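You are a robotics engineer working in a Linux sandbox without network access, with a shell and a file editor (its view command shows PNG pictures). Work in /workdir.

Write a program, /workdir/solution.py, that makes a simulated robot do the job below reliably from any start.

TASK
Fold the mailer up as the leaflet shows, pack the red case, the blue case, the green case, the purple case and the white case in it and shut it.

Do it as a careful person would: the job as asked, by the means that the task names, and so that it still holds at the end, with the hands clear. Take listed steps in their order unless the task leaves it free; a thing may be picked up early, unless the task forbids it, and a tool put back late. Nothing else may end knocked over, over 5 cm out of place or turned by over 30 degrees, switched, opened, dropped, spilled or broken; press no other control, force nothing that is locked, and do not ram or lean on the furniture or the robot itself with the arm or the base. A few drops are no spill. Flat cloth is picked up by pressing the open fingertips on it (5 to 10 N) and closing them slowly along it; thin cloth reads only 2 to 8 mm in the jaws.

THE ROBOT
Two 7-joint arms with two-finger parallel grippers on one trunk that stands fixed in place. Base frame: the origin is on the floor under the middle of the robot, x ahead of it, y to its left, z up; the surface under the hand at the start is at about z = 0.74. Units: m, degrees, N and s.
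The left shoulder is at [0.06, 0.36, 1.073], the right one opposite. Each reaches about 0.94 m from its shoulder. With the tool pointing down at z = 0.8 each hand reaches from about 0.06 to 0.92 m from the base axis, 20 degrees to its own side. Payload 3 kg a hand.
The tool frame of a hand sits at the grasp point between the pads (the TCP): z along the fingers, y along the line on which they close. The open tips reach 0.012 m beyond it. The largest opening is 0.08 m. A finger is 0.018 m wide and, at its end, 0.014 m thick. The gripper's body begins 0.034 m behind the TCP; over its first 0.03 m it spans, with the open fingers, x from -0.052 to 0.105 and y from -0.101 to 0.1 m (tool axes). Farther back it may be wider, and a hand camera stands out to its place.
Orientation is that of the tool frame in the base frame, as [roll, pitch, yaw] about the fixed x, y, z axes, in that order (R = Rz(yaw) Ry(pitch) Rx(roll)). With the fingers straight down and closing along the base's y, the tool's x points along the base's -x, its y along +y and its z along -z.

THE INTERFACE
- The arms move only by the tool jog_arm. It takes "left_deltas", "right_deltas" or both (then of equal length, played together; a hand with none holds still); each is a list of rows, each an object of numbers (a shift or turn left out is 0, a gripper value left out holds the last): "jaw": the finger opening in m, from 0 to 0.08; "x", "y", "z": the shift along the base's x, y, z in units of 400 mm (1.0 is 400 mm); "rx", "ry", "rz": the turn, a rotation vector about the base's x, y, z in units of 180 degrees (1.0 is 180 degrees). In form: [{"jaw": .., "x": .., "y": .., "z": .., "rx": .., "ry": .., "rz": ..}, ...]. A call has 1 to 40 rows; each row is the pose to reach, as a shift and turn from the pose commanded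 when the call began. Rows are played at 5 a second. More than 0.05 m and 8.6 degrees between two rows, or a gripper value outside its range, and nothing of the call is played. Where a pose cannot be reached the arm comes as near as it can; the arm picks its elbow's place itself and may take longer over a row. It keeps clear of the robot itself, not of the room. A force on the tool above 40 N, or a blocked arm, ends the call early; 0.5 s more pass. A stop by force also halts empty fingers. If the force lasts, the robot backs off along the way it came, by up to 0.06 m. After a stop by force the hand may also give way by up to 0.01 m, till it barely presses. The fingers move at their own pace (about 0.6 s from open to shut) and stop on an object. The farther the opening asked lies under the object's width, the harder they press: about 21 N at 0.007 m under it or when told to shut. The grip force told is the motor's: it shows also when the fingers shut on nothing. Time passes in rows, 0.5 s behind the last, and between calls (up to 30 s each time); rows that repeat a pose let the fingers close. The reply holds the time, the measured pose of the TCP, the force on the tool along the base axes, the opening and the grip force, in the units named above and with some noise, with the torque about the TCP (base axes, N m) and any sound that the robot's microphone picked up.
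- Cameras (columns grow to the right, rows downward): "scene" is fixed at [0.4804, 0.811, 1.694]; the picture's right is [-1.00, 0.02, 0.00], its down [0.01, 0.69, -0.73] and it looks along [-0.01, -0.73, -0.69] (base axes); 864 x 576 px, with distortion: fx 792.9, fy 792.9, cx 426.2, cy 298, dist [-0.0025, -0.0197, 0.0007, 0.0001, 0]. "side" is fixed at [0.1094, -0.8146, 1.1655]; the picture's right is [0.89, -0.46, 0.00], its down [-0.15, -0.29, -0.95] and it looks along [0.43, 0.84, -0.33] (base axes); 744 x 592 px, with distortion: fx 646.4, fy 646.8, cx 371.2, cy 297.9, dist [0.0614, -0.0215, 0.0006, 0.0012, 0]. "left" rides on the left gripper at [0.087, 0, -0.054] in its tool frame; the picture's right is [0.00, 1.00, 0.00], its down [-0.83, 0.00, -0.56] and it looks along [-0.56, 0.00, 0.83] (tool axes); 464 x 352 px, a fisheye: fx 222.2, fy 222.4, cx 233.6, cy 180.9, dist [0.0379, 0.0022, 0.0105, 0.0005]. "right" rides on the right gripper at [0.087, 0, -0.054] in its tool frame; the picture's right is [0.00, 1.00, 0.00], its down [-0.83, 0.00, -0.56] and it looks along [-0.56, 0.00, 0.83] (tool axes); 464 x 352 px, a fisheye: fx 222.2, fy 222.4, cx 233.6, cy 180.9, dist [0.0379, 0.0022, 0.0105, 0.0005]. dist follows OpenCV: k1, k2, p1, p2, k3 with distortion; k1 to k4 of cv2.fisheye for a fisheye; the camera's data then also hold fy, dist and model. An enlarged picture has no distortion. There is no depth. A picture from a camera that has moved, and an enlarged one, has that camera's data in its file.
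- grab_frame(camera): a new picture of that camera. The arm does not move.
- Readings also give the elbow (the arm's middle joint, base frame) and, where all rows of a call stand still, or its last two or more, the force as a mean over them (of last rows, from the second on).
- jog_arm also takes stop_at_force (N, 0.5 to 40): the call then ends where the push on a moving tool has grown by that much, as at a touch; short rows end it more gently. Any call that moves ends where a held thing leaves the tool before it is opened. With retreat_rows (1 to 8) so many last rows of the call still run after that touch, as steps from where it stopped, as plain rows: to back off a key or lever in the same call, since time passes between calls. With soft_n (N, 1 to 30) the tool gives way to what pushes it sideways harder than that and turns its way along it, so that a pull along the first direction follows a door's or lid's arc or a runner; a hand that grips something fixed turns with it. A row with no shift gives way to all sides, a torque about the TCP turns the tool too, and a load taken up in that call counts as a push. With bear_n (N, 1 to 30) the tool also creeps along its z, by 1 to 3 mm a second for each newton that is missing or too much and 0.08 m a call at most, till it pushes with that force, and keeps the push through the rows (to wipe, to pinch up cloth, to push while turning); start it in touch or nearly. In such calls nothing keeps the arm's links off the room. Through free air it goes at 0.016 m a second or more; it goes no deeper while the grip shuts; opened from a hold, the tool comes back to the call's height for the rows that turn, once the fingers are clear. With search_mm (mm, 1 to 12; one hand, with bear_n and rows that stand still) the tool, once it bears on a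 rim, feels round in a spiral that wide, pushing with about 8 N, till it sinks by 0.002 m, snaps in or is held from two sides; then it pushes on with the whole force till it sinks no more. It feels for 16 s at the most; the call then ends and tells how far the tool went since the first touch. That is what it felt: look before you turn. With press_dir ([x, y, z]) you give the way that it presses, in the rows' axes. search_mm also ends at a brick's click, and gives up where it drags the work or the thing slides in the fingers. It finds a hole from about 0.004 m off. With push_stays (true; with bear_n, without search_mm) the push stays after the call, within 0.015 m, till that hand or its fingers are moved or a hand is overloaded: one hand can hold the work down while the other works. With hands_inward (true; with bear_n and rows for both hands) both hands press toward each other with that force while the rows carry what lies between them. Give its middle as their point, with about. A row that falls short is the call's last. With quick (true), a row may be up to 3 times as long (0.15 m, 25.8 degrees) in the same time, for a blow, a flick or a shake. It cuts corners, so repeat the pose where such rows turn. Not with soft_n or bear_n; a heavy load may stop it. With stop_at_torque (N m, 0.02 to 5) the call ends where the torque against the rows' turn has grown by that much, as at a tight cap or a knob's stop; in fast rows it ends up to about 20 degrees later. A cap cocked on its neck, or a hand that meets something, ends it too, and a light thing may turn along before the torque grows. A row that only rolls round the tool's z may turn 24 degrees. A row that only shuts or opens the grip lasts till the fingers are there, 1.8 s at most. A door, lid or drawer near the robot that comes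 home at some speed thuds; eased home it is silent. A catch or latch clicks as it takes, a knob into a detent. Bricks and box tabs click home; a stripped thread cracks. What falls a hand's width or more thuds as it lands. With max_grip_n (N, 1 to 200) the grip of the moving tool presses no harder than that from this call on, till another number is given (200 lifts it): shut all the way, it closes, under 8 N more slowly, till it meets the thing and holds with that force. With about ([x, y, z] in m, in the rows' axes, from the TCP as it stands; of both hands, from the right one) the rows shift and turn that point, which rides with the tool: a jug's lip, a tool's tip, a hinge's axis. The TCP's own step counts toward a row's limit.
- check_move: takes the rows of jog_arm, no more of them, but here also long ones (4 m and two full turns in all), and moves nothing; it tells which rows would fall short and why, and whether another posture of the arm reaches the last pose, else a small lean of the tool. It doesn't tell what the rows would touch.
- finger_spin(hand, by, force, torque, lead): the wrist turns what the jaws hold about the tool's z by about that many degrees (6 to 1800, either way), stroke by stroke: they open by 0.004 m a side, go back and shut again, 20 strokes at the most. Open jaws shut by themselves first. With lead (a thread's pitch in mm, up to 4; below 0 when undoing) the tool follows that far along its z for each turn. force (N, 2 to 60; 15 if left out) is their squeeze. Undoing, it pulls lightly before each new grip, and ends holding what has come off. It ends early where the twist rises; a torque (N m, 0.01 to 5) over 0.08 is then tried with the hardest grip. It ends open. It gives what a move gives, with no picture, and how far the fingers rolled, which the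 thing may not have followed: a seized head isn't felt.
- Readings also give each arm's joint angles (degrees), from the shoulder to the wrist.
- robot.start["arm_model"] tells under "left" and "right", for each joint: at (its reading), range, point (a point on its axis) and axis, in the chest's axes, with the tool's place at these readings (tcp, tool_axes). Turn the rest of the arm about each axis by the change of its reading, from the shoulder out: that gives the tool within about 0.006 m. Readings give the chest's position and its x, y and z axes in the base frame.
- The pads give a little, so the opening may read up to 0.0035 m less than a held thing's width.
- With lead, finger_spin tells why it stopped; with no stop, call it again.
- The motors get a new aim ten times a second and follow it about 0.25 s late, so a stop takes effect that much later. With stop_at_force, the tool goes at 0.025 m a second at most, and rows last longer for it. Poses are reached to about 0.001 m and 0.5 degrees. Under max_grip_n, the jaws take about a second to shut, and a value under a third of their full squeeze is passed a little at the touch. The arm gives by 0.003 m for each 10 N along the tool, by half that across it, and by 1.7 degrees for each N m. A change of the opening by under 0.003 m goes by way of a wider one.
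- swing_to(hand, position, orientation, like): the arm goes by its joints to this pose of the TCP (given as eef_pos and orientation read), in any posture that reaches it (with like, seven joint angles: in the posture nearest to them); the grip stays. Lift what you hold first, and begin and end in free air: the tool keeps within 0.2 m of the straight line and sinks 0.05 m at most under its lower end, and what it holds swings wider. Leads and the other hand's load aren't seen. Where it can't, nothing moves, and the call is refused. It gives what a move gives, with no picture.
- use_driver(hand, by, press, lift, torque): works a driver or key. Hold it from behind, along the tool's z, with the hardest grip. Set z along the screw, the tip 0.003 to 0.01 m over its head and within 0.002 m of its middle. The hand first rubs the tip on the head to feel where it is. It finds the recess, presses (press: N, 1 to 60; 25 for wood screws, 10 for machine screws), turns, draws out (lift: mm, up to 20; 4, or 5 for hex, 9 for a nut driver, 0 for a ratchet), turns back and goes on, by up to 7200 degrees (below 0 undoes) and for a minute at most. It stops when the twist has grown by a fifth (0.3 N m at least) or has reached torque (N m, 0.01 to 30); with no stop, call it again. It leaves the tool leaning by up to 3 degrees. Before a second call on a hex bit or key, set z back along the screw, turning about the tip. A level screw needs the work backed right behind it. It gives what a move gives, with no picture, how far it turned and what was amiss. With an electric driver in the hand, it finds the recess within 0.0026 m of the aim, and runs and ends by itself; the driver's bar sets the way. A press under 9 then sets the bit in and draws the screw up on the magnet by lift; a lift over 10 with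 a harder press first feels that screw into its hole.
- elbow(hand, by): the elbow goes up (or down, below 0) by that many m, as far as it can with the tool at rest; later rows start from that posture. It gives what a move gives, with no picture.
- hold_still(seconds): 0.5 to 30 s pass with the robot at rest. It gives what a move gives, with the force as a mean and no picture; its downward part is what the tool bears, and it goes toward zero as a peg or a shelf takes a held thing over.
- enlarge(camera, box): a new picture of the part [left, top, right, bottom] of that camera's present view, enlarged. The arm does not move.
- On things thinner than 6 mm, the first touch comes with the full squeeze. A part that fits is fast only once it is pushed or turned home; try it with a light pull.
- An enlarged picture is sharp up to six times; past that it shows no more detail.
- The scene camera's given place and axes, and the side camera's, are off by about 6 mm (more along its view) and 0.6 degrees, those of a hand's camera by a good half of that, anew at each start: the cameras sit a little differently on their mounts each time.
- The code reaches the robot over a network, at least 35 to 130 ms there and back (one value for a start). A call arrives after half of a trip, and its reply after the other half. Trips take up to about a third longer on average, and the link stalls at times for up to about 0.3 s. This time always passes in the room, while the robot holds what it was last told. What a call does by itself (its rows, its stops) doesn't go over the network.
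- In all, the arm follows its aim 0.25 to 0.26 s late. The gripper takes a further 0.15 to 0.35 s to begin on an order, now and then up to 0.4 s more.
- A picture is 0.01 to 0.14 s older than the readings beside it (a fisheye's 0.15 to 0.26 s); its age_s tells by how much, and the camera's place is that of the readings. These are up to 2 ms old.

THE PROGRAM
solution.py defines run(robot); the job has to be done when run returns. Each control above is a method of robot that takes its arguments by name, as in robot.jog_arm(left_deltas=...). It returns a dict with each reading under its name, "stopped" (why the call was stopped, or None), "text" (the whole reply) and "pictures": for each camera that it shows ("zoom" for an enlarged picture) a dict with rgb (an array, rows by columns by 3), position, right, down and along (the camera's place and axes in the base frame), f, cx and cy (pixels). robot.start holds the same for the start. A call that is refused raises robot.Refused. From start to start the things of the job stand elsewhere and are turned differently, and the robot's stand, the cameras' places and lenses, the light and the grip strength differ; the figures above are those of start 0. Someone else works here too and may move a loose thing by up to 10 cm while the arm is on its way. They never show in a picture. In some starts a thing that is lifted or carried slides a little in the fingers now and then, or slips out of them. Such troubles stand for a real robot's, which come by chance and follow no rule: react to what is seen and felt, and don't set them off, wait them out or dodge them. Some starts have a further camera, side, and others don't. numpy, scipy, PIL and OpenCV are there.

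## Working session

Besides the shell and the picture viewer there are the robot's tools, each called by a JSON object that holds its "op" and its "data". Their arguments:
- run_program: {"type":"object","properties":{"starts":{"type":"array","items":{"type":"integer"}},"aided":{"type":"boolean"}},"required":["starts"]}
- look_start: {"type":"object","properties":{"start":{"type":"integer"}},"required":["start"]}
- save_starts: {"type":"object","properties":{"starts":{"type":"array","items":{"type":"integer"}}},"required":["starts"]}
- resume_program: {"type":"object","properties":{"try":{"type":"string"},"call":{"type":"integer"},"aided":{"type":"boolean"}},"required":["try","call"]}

Start 0 reads:
time: 0.0
left_eef_pos: [0.6597, 0.1814, 1.0654]
left_orientation: [180.0, 0.0, -180.0]
left_wrist_force: [-0.1, 0.4, -0.5]
left_moment: [-0.02, -0.01, -0.01]
left_opening: 0.0801
left_grasp_force: 0.0
left_joint angles: [12.8, 13.7, 4.2, 101.4, -1.1, 64.9, 17.4]
left_elbow: [0.2096, 0.3205, 1.3577]
right_eef_pos: [0.5485, -0.3768, 1.0321]
right_orientation: [180.0, 0.0, 180.0]
right_wrist_force: [0.3, -0.3, 0.5]
right_moment: [-0.02, 0.01, 0.0]
right_opening: 0.08
right_grasp_force: 0.1
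right_joint angles: [-2.7, -7.4, 0.7, 133.2, 0.1, 54.2, -2.1]
right_elbow: [0.1018, -0.3622, 1.3966]
chest position: [-0.0, -0.0001, 1.0729]
chest axes: [[1.0, 0.0004, 0.0], [-0.0004, 1.0, 0.0], [0.0, 0.0, 1.0]]
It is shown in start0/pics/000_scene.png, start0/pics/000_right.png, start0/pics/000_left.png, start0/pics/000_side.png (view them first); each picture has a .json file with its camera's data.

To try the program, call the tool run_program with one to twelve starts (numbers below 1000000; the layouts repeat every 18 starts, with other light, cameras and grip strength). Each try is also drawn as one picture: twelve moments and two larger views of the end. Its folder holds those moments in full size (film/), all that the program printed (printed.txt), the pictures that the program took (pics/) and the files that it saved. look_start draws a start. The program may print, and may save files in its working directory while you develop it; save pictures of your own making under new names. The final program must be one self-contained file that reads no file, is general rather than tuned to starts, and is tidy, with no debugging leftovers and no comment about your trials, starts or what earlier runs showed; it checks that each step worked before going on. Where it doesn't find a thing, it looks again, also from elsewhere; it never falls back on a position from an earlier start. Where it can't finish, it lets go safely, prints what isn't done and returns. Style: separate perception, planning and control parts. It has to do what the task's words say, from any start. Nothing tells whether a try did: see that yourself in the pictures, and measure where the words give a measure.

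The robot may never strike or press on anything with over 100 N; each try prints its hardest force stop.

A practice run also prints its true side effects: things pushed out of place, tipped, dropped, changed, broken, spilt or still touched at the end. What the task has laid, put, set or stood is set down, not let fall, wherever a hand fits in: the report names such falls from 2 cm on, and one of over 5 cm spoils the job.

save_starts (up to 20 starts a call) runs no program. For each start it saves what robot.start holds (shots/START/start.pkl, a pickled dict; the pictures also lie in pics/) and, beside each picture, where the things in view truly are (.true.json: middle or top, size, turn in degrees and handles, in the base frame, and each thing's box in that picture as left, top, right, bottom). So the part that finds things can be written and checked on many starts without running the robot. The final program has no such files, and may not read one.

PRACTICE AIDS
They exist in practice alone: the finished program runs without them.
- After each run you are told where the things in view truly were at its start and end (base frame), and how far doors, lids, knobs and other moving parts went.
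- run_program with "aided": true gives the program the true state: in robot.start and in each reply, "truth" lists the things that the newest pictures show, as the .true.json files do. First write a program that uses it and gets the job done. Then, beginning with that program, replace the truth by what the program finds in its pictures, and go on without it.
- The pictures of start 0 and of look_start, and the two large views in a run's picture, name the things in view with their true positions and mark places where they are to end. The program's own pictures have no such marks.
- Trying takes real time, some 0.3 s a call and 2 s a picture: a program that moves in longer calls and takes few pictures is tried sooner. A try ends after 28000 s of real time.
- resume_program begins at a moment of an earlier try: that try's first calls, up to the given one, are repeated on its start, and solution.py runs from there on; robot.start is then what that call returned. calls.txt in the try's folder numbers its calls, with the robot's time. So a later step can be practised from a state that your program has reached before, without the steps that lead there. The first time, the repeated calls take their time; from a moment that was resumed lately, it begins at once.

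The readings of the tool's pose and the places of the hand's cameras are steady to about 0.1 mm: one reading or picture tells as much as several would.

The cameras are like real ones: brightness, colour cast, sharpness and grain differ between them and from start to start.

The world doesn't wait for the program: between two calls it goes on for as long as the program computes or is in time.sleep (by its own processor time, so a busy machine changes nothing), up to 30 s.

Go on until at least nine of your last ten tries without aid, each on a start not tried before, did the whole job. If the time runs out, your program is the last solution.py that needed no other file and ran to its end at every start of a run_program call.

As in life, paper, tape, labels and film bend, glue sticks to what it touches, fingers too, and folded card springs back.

```bash
cd /workdir; ls -laR . | head -60; cat start0/pics/*.json; nproc; free -g; python3 -V; pip list 2>/dev/null
```

```text
.:
total 16
drwxr-xr-x  4 agent agent 4096 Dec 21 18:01 .
drwxr-xr-x 22 root  root  4096 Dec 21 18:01 ..
drwxr-xr-x  2 agent agent 4096 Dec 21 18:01 pics
drwxr-xr-x  3 agent agent 4096 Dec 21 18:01 start0

./pics:
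total 8
drwxr-xr-x 2 agent agent 4096 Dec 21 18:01 .
drwxr-xr-x 4 agent agent 4096 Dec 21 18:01 ..

./start0:
total 12
drwxr-xr-x 3 agent agent 4096 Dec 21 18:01 .
drwxr-xr-x 4 agent agent 4096 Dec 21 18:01 ..
drwxr-xr-x 2 agent agent 4096 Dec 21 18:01 pics

./start0/pics:
total 1644
drwxr-xr-x 2 agent agent   4096 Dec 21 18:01 .
drwxr-xr-x 3 agent agent   4096 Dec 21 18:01 ..
-rw-r--r-- 1 agent agent    269 Jan  1  1970 000_left.json
-rw-r--r-- 1 agent agent 239403 Jan  1  1970 000_left.png
-rw-r--r-- 1 agent agent    271 Jan  1  1970 000_right.json
-rw-r--r-- 1 agent agent 224197 Jan  1  1970 000_right.png
-rw-r--r-- 1 agent agent    273 Jan  1  1970 000_scene.json
-rw-r--r-- 1 agent agent 601180 Jan  1  1970 000_scene.png
-rw-r--r-- 1 agent agent    275 Jan  1  1970 000_side.json
-rw-r--r-- 1 agent agent 587784 Jan  1  1970 000_side.png
{"position": [0.5733, 0.182, 1.1186], "right": [-0.0007, 1.0, 0.0002], "down": [0.8275, 0.0005, 0.5614], "along": [0.5614, 0.0005, -0.8275], "f": 222.2, "cx": 233.6, "cy": 180.9, "fy": 222.4, "dist": [0.0379, 0.0022, 0.0105, 0.0005], "model": "fisheye", "age_s": 0.209}{"position": [0.4615, -0.377, 1.0859], "right": [-0.0007, 1.0, -0.0001], "down": [0.8277, 0.0007, 0.5612], "along": [0.5612, 0.0003, -0.8277], "f": 222.2, "cx": 233.6, "cy": 180.9, "fy": 222.4, "dist": [0.0379, 0.0022, 0.0105, 0.0005], "model": "fisheye", "age_s": 0.155}{"position": [0.4804, 0.811, 1.694], "right": [-0.9998, 0.0188, 0.0], "down": [0.0129, 0.6858, -0.7277], "along": [-0.0137, -0.7276, -0.6859], "f": 792.9, "cx": 426.2, "cy": 298.0, "fy": 792.9, "dist": [-0.0025, -0.0197, 0.0007, 0.0001, 0], "model": "radial", "age_s": 0.1}{"position": [0.1094, -0.8146, 1.1655], "right": [0.889, -0.4579, 0.0], "down": [-0.1496, -0.2904, -0.9451], "along": [0.4328, 0.8402, -0.3266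], "f": 646.4, "cx": 371.2, "cy": 297.9, "fy": 646.8, "dist": [0.0614, -0.0215, 0.0006, 0.0012, 0], "model": "radial", "age_s": 0.08}2
               total        used        free      shared  buff/cache   available
Mem:               3           0           3           0           0           3
Swap:              0           0           0
Python 3.13.15
```

View /workdir/start0/pics/000_scene.png

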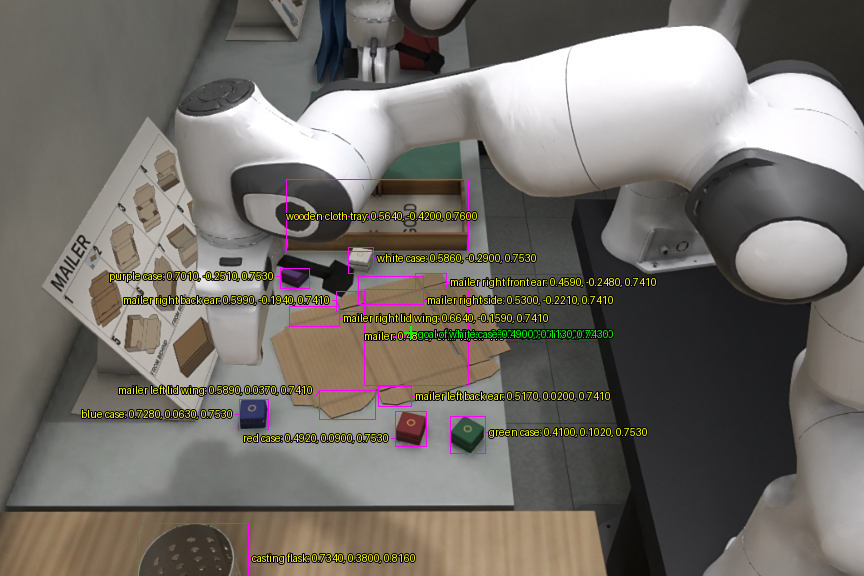

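View /workdir/start0/pics/000_right.png

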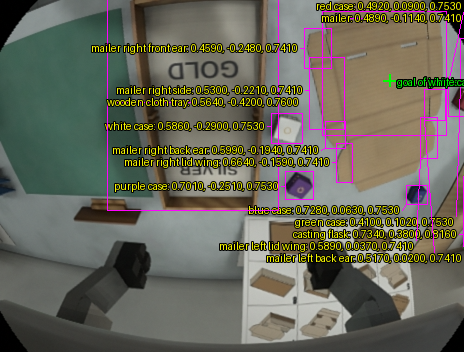

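View /workdir/start0/pics/000_left.png

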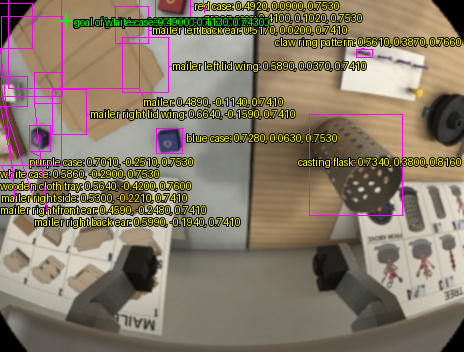

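View /workdir/start0/pics/000_side.png

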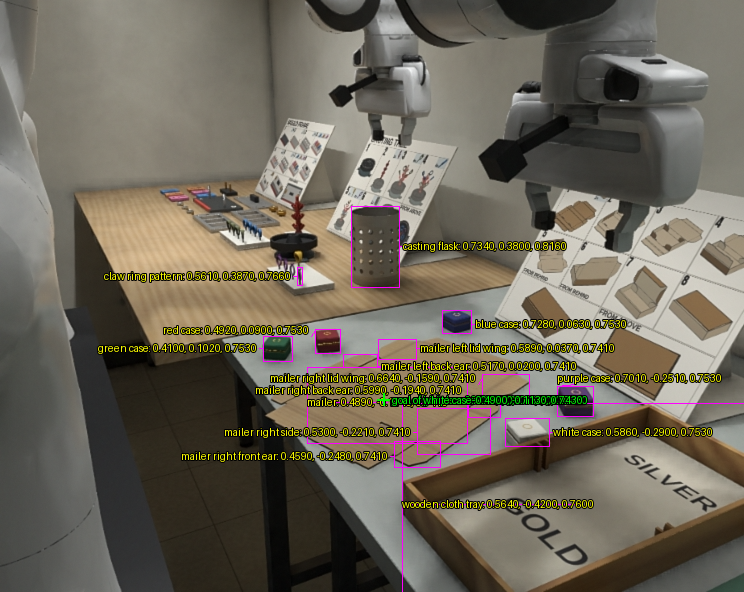

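{"op": "save_starts", "data": {"starts": [0,1,2,3,4,5,6,7,8,9,10,11,12,13,14,15,16,17]}}

```text
shots/0: start.pkl, pics/000_scene.true.json, pics/000_right.true.json, pics/000_left.true.json, pics/000_side.true.json
shots/1: start.pkl, pics/000_scene.true.json, pics/000_right.true.json, pics/000_left.true.json, pics/000_side.true.json
shots/2: start.pkl, pics/000_scene.true.json, pics/000_right.true.json, pics/000_left.true.json, pics/000_side.true.json
shots/3: start.pkl, pics/000_scene.true.json, pics/000_right.true.json, pics/000_left.true.json, pics/000_side.true.json
shots/4: start.pkl, pics/000_scene.true.json, pics/000_right.true.json, pics/000_left.true.json, pics/000_side.true.json
shots/5: start.pkl, pics/000_scene.true.json, pics/000_right.true.json, pics/000_left.true.json, pics/000_side.true.json
shots/6: start.pkl, pics/000_scene.true.json, pics/000_right.true.json, pics/000_left.true.json, pics/000_side.true.json
shots/7: start.pkl, pics/000_scene.true.json, pics/000_right.true.json, pics/000_left.true.json, pics/000_side.true.json
shots/8: start.pkl, pics/000_scene.true.json, pics/000_right.true.json, pics/000_left.true.json, pics/000_side.true.json
shots/9: start.pkl, pics/000_scene.true.json, pics/000_right.true.json, pics/000_left.true.json, pics/000_side.true.json
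shots/10: start.pkl, pics/000_scene.true.json, pics/000_right.true.json, pics/000_left.true.json, pics/000_side.true.json
shots/11: start.pkl, pics/000_scene.true.json, pics/000_right.true.json, pics/000_left.true.json, pics/000_side.true.json
shots/12: start.pkl, pics/000_scene.true.json, pics/000_right.true.json, pics/000_left.true.json, pics/000_side.true.json
shots/13: start.pkl, pics/000_scene.true.json, pics/000_right.true.json, pics/000_left.true.json, pics/000_side.true.json
shots/14: start.pkl, pics/000_scene.true.json, pics/000_right.true.json, pics/000_left.true.json, pics/000_side.true.json
shots/15: start.pkl, pics/000_scene.true.json, pics/000_right.true.json, pics/000_left.true.json, pics/000_side.true.json
shots/16: start.pkl, pics/000_scene.true.json, pics/000_right.true.json, pics/000_left.true.json, pics/000_side.true.json
shots/17: start.pkl, pics/000_scene.true.json, pics/000_right.true.json, pics/000_left.true.json, pics/000_side.true.json
```

```bash
cd /workdir; ls -R shots | head -40; cat shots/0/pics/*scene*.true.json; python3 -c "
import pickle
d=pickle.load(open('shots/0/start.pkl','rb'))
for k,v in d.items():
    if k!='pictures': print(k,v)
"; python3 -c "import scipy,cv2,numpy;print(scipy.__version__,cv2.__version__,numpy.__version__)"; python3 -c "import matplotlib"; python3 -c "import mujoco"
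```

```text
shots:
0
1
10
11
12
13
14
15
16
17
2
3
4
5
6
7
8
9

shots/0:
pics
start.pkl

shots/0/pics:
000_left.json
000_left.png
000_left.true.json
000_right.json
000_right.png
000_right.true.json
000_scene.json
000_scene.png
000_scene.true.json
000_side.json
000_side.png
000_side.true.json

shots/1:
pics
{"time_s": 0.0, "things": [{"name": "mailer", "centre": [0.489, -0.114, 0.741], "size": [0.193, 0.113, 0.003], "yaw": -69.0, "tilt": 0, "foot_top_z": [0.74, 0.743], "box": [364, 289, 468, 385]}, {"name": "red case", "centre": [0.492, 0.09, 0.753], "size": [0.037, 0.037, 0.026], "yaw": -16.0, "tilt": 0, "foot_top_z": [0.74, 0.766], "box": [395, 411, 426, 446]}, {"name": "mailer inside", "top": [0.49, -0.113, 0.743], "size": [0.166, 0.076], "yaw": -69.0}, {"name": "blue case", "centre": [0.728, 0.063, 0.753], "size": [0.037, 0.037, 0.026], "yaw": -87.0, "tilt": 0, "foot_top_z": [0.74, 0.766], "box": [239, 399, 268, 429]}, {"name": "green case", "centre": [0.41, 0.102, 0.753], "size": [0.037, 0.037, 0.026], "yaw": -126.0, "tilt": 0, "foot_top_z": [0.74, 0.766], "box": [450, 416, 485, 453]}, {"name": "purple case", "centre": [0.701, -0.251, 0.753], "size": [0.037, 0.037, 0.026], "yaw": 151.0, "tilt": 0, "foot_top_z": [0.74, 0.766], "box": [280, 268, 309, 288]}, {"name": "white case", "centre": [0.586, -0.29, 0.753], "size": [0.037, 0.037, 0.026], "yaw": -14.0, "tilt": 0, "foot_top_z": [0.74, 0.766], "box": [348, 247, 373, 273]}, {"name": "wooden cloth tray", "centre": [0.564, -0.42, 0.76], "size": [0.176, 0.348, 0.04], "yaw": -90.0, "tilt": 0, "foot_top_z": [0.74, 0.78], "box": [286, 179, 468, 251]}, {"name": "casting flask", "centre": [0.734, 0.38, 0.816], "size": [0.102, 0.102, 0.152], "yaw": 90.0, "tilt": 0, "foot_top_z": [0.74, 0.892], "box": [137, 523, 248, 598]}, {"name":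 "mailer right side", "centre": [0.53, -0.221, 0.741], "moves": "turns", "axis": [-0.93, -0.36, 0.0], "pivot": [0.523, -0.204, 0.741], "now": 0.0, "shut_open": [90.0, 0.0], "box": [358, 276, 423, 304]}, {"name": "mailer right front ear", "centre": [0.459, -0.248, 0.741], "handles": [[0.442, -0.251, 0.741]], "moves": "turns", "axis": [-0.36, 0.93, 0.0], "pivot": [0.481, -0.241, 0.741], "now": 0.0, "shut_open": [90.0, 0.0], "box": [415, 273, 446, 289]}, {"name": "mailer right back ear", "centre": [0.599, -0.194, 0.741], "handles": [[0.612, -0.185, 0.741]], "moves": "turns", "axis": [0.36, -0.93, 0.0], "pivot": [0.58, -0.203, 0.741], "now": 0.0, "shut_open": [90.0, 0.0], "box": [336, 291, 365, 311]}, {"name": "mailer left lid wing", "centre": [0.589, 0.037, 0.741], "handles": [[0.593, 0.047, 0.741]], "moves": "turns", "axis": [0.93, 0.36, 0.0], "pivot": [0.591, 0.024, 0.741], "now": 0.0, "shut_open": [90.0, 0.0], "box": [319, 390, 375, 419]}, {"name": "claw ring pattern", "centre": [0.561, 0.387, 0.766], "size": [0.023, 0.007, 0.044], "yaw": -99.0, "tilt": 0, "foot_top_z": [0.744, 0.788]}, {"name": "mailer right lid wing", "centre": [0.664, -0.159, 0.741], "handles": [[0.674, -0.163, 0.741]], "moves": "turns", "axis": [-0.93, -0.36, 0.0], "pivot": [0.657, -0.147, 0.741], "now": 0.0, "shut_open": [90.0, 0.0], "box": [289, 306, 339, 326]}, {"name": "mailer left back ear", "centre": [0.517, 0.02, 0.741], "handles": [[0.534, 0.018, 0.741]], "moves": "turns", "axis": [0.36, -0.93, 0.0], "pivot": [0.497, 0.013, 0.741], "now": 0.0, "shut_open": [90.0, 0.0], "box": [378, 386, 411, 406]}]}stopped None
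text time: 0.0
left_eef_pos: [0.6597, 0.1814, 1.0654]
left_orientation: [180.0, 0.0, -180.0]
left_wrist_force: [-0.1, 0.4, -0.5]
left_moment: [-0.02, -0.01, -0.01]
left_opening: 0.0801
left_grasp_force: 0.0
left_joint angles: [12.8, 13.7, 4.2, 101.4, -1.1, 64.9, 17.4]
left_elbow: [0.2096, 0.3205, 1.3577]
right_eef_pos: [0.5485, -0.3768, 1.0321]
right_orientation: [180.0, 0.0, 180.0]
right_wrist_force: [0.3, -0.3, 0.5]
right_moment: [-0.02, 0.01, 0.0]
right_opening: 0.08
right_grasp_force: 0.1
right_joint angles: [-2.7, -7.4, 0.7, 133.2, 0.1, 54.2, -2.1]
right_elbow: [0.1018, -0.3622, 1.3966]
chest position: [-0.0, -0.0001, 1.0729]
chest axes: [[1.0, 0.0004, 0.0], [-0.0004, 1.0, 0.0], [0.0, 0.0, 1.0]]
time 0.0
left_eef_pos [0.6597, 0.1814, 1.0654]
left_orientation [180.0, 0.0, -180.0]
left_wrist_force [-0.1, 0.4, -0.5]
left_moment [-0.02, -0.01, -0.01]
left_opening 0.0801
left_grasp_force 0.0
left_joint angles [12.8, 13.7, 4.2, 101.4, -1.1, 64.9, 17.4]
left_elbow [0.2096, 0.3205, 1.3577]
right_eef_pos [0.5485, -0.3768, 1.0321]
right_orientation [180.0, 0.0, 180.0]
right_wrist_force [0.3, -0.3, 0.5]
right_moment [-0.02, 0.01, 0.0]
right_opening 0.08
right_grasp_force 0.1
right_joint angles [-2.7, -7.4, 0.7, 133.2, 0.1, 54.2, -2.1]
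right_elbow [0.1018, -0.3622, 1.3966]
chest position [-0.0, -0.0001, 1.0729]
chest axes [[1.0, 0.0004, 0.0], [-0.0004, 1.0, 0.0], [0.0, 0.0, 1.0]]
arm_model {'left': {'at': [12.76, 13.74, 4.23, 101.35, -1.11, 64.94, 17.36], 'range': [[-164.0, 164.0], [-99.0, 99.0], [-164.0, 164.0], [6.0, 174.0], [-164.0, 164.0], [-33.0, 179.0], [-209.0, 119.0]], 'point': [[0.06, 0.36, 0.0], [0.06, 0.36, 0.0], [0.1332, 0.3434, 0.307], [0.2098, 0.3198, 0.2874], [0.5757, 0.2073, 0.1995], [0.5757, 0.2073, 0.1995], [0.6597, 0.1811, 0.0925]], 'axis': [[0.0, 0.0, -1.0], [0.2209, 0.9753, 0.0], [-0.2317, 0.0525, -0.9714], [0.2901, 0.9568, -0.0175], [-0.8647, 0.2699, 0.4235], [0.298, 0.9546, 0.0], [-0.0001, 0.0, 1.0]], 'slides': [False, False, False, False, False, False, False], 'tcp': [0.6597, 0.1811, -0.0075], 'tool_axes': [[-1.0, -0.0004, -0.0001], [-0.0004, 1.0, 0.0], [0.0001, 0.0, -1.0]]}, 'right': {'at': [-2.7, -7.36, 0.68, 133.18, 0.1, 54.19, -2.11], 'range': [[-164.0, 164.0], [-99.0, 99.0], [-164.0, 164.0], [6.0, 174.0], [-164.0, 164.0], [-33.0, 179.0], [-209.0, 119.0]], 'point': [[0.06, -0.36, 0.0], [0.06, -0.36, 0.0], [0.0195, -0.3581, 0.3134], [0.1013, -0.361, 0.324], [0.4607, -0.3739, 0.1661], [0.4607, -0.3739, 0.1661], [0.5487, -0.3771, 0.0591]], 'axis': [[0.0, 0.0, 1.0], [0.0471, 0.9989, 0.0], [-0.128, 0.006, 0.9918], [0.0353, 0.9994, -0.0015], [0.8104, -0.0295, -0.5852], [0.0364, 0.9993, -0.0001], [-0.0001, -0.0001, -1.0]], 'slides': [False, False, False, False, False, False, False], 'tcp': [0.5487, -0.3771, -0.0409], 'tool_axes': [[-1.0, -0.0004, 0.0001], [-0.0004, 1.0, -0.0001], [-0.0001, -0.0001, -1.0]]}}
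1.16.1 4.12.0 2.3.5Traceback (most recent call last):
  File "<string>", line 1, in <module>
    import matplotlib
ModuleNotFoundError: No module named 'matplotlib'
```

```bash
cd /workdir; mkdir -p v; python3 - <<'E'
import cv2,numpy as np
for k in range(3):
    ims=[cv2.imread(f'shots/{s}/pics/000_scene.png') for s in range(6*k,6*k+6)]
    ims=[cv2.resize(i,(864,576)) for i in ims]
    cv2.imwrite(f'v/scenes{k}.png',np.vstack([np.hstack(ims[i:i+2]) for i in (0,2,4)]))
E
```

```text
(no output)
```

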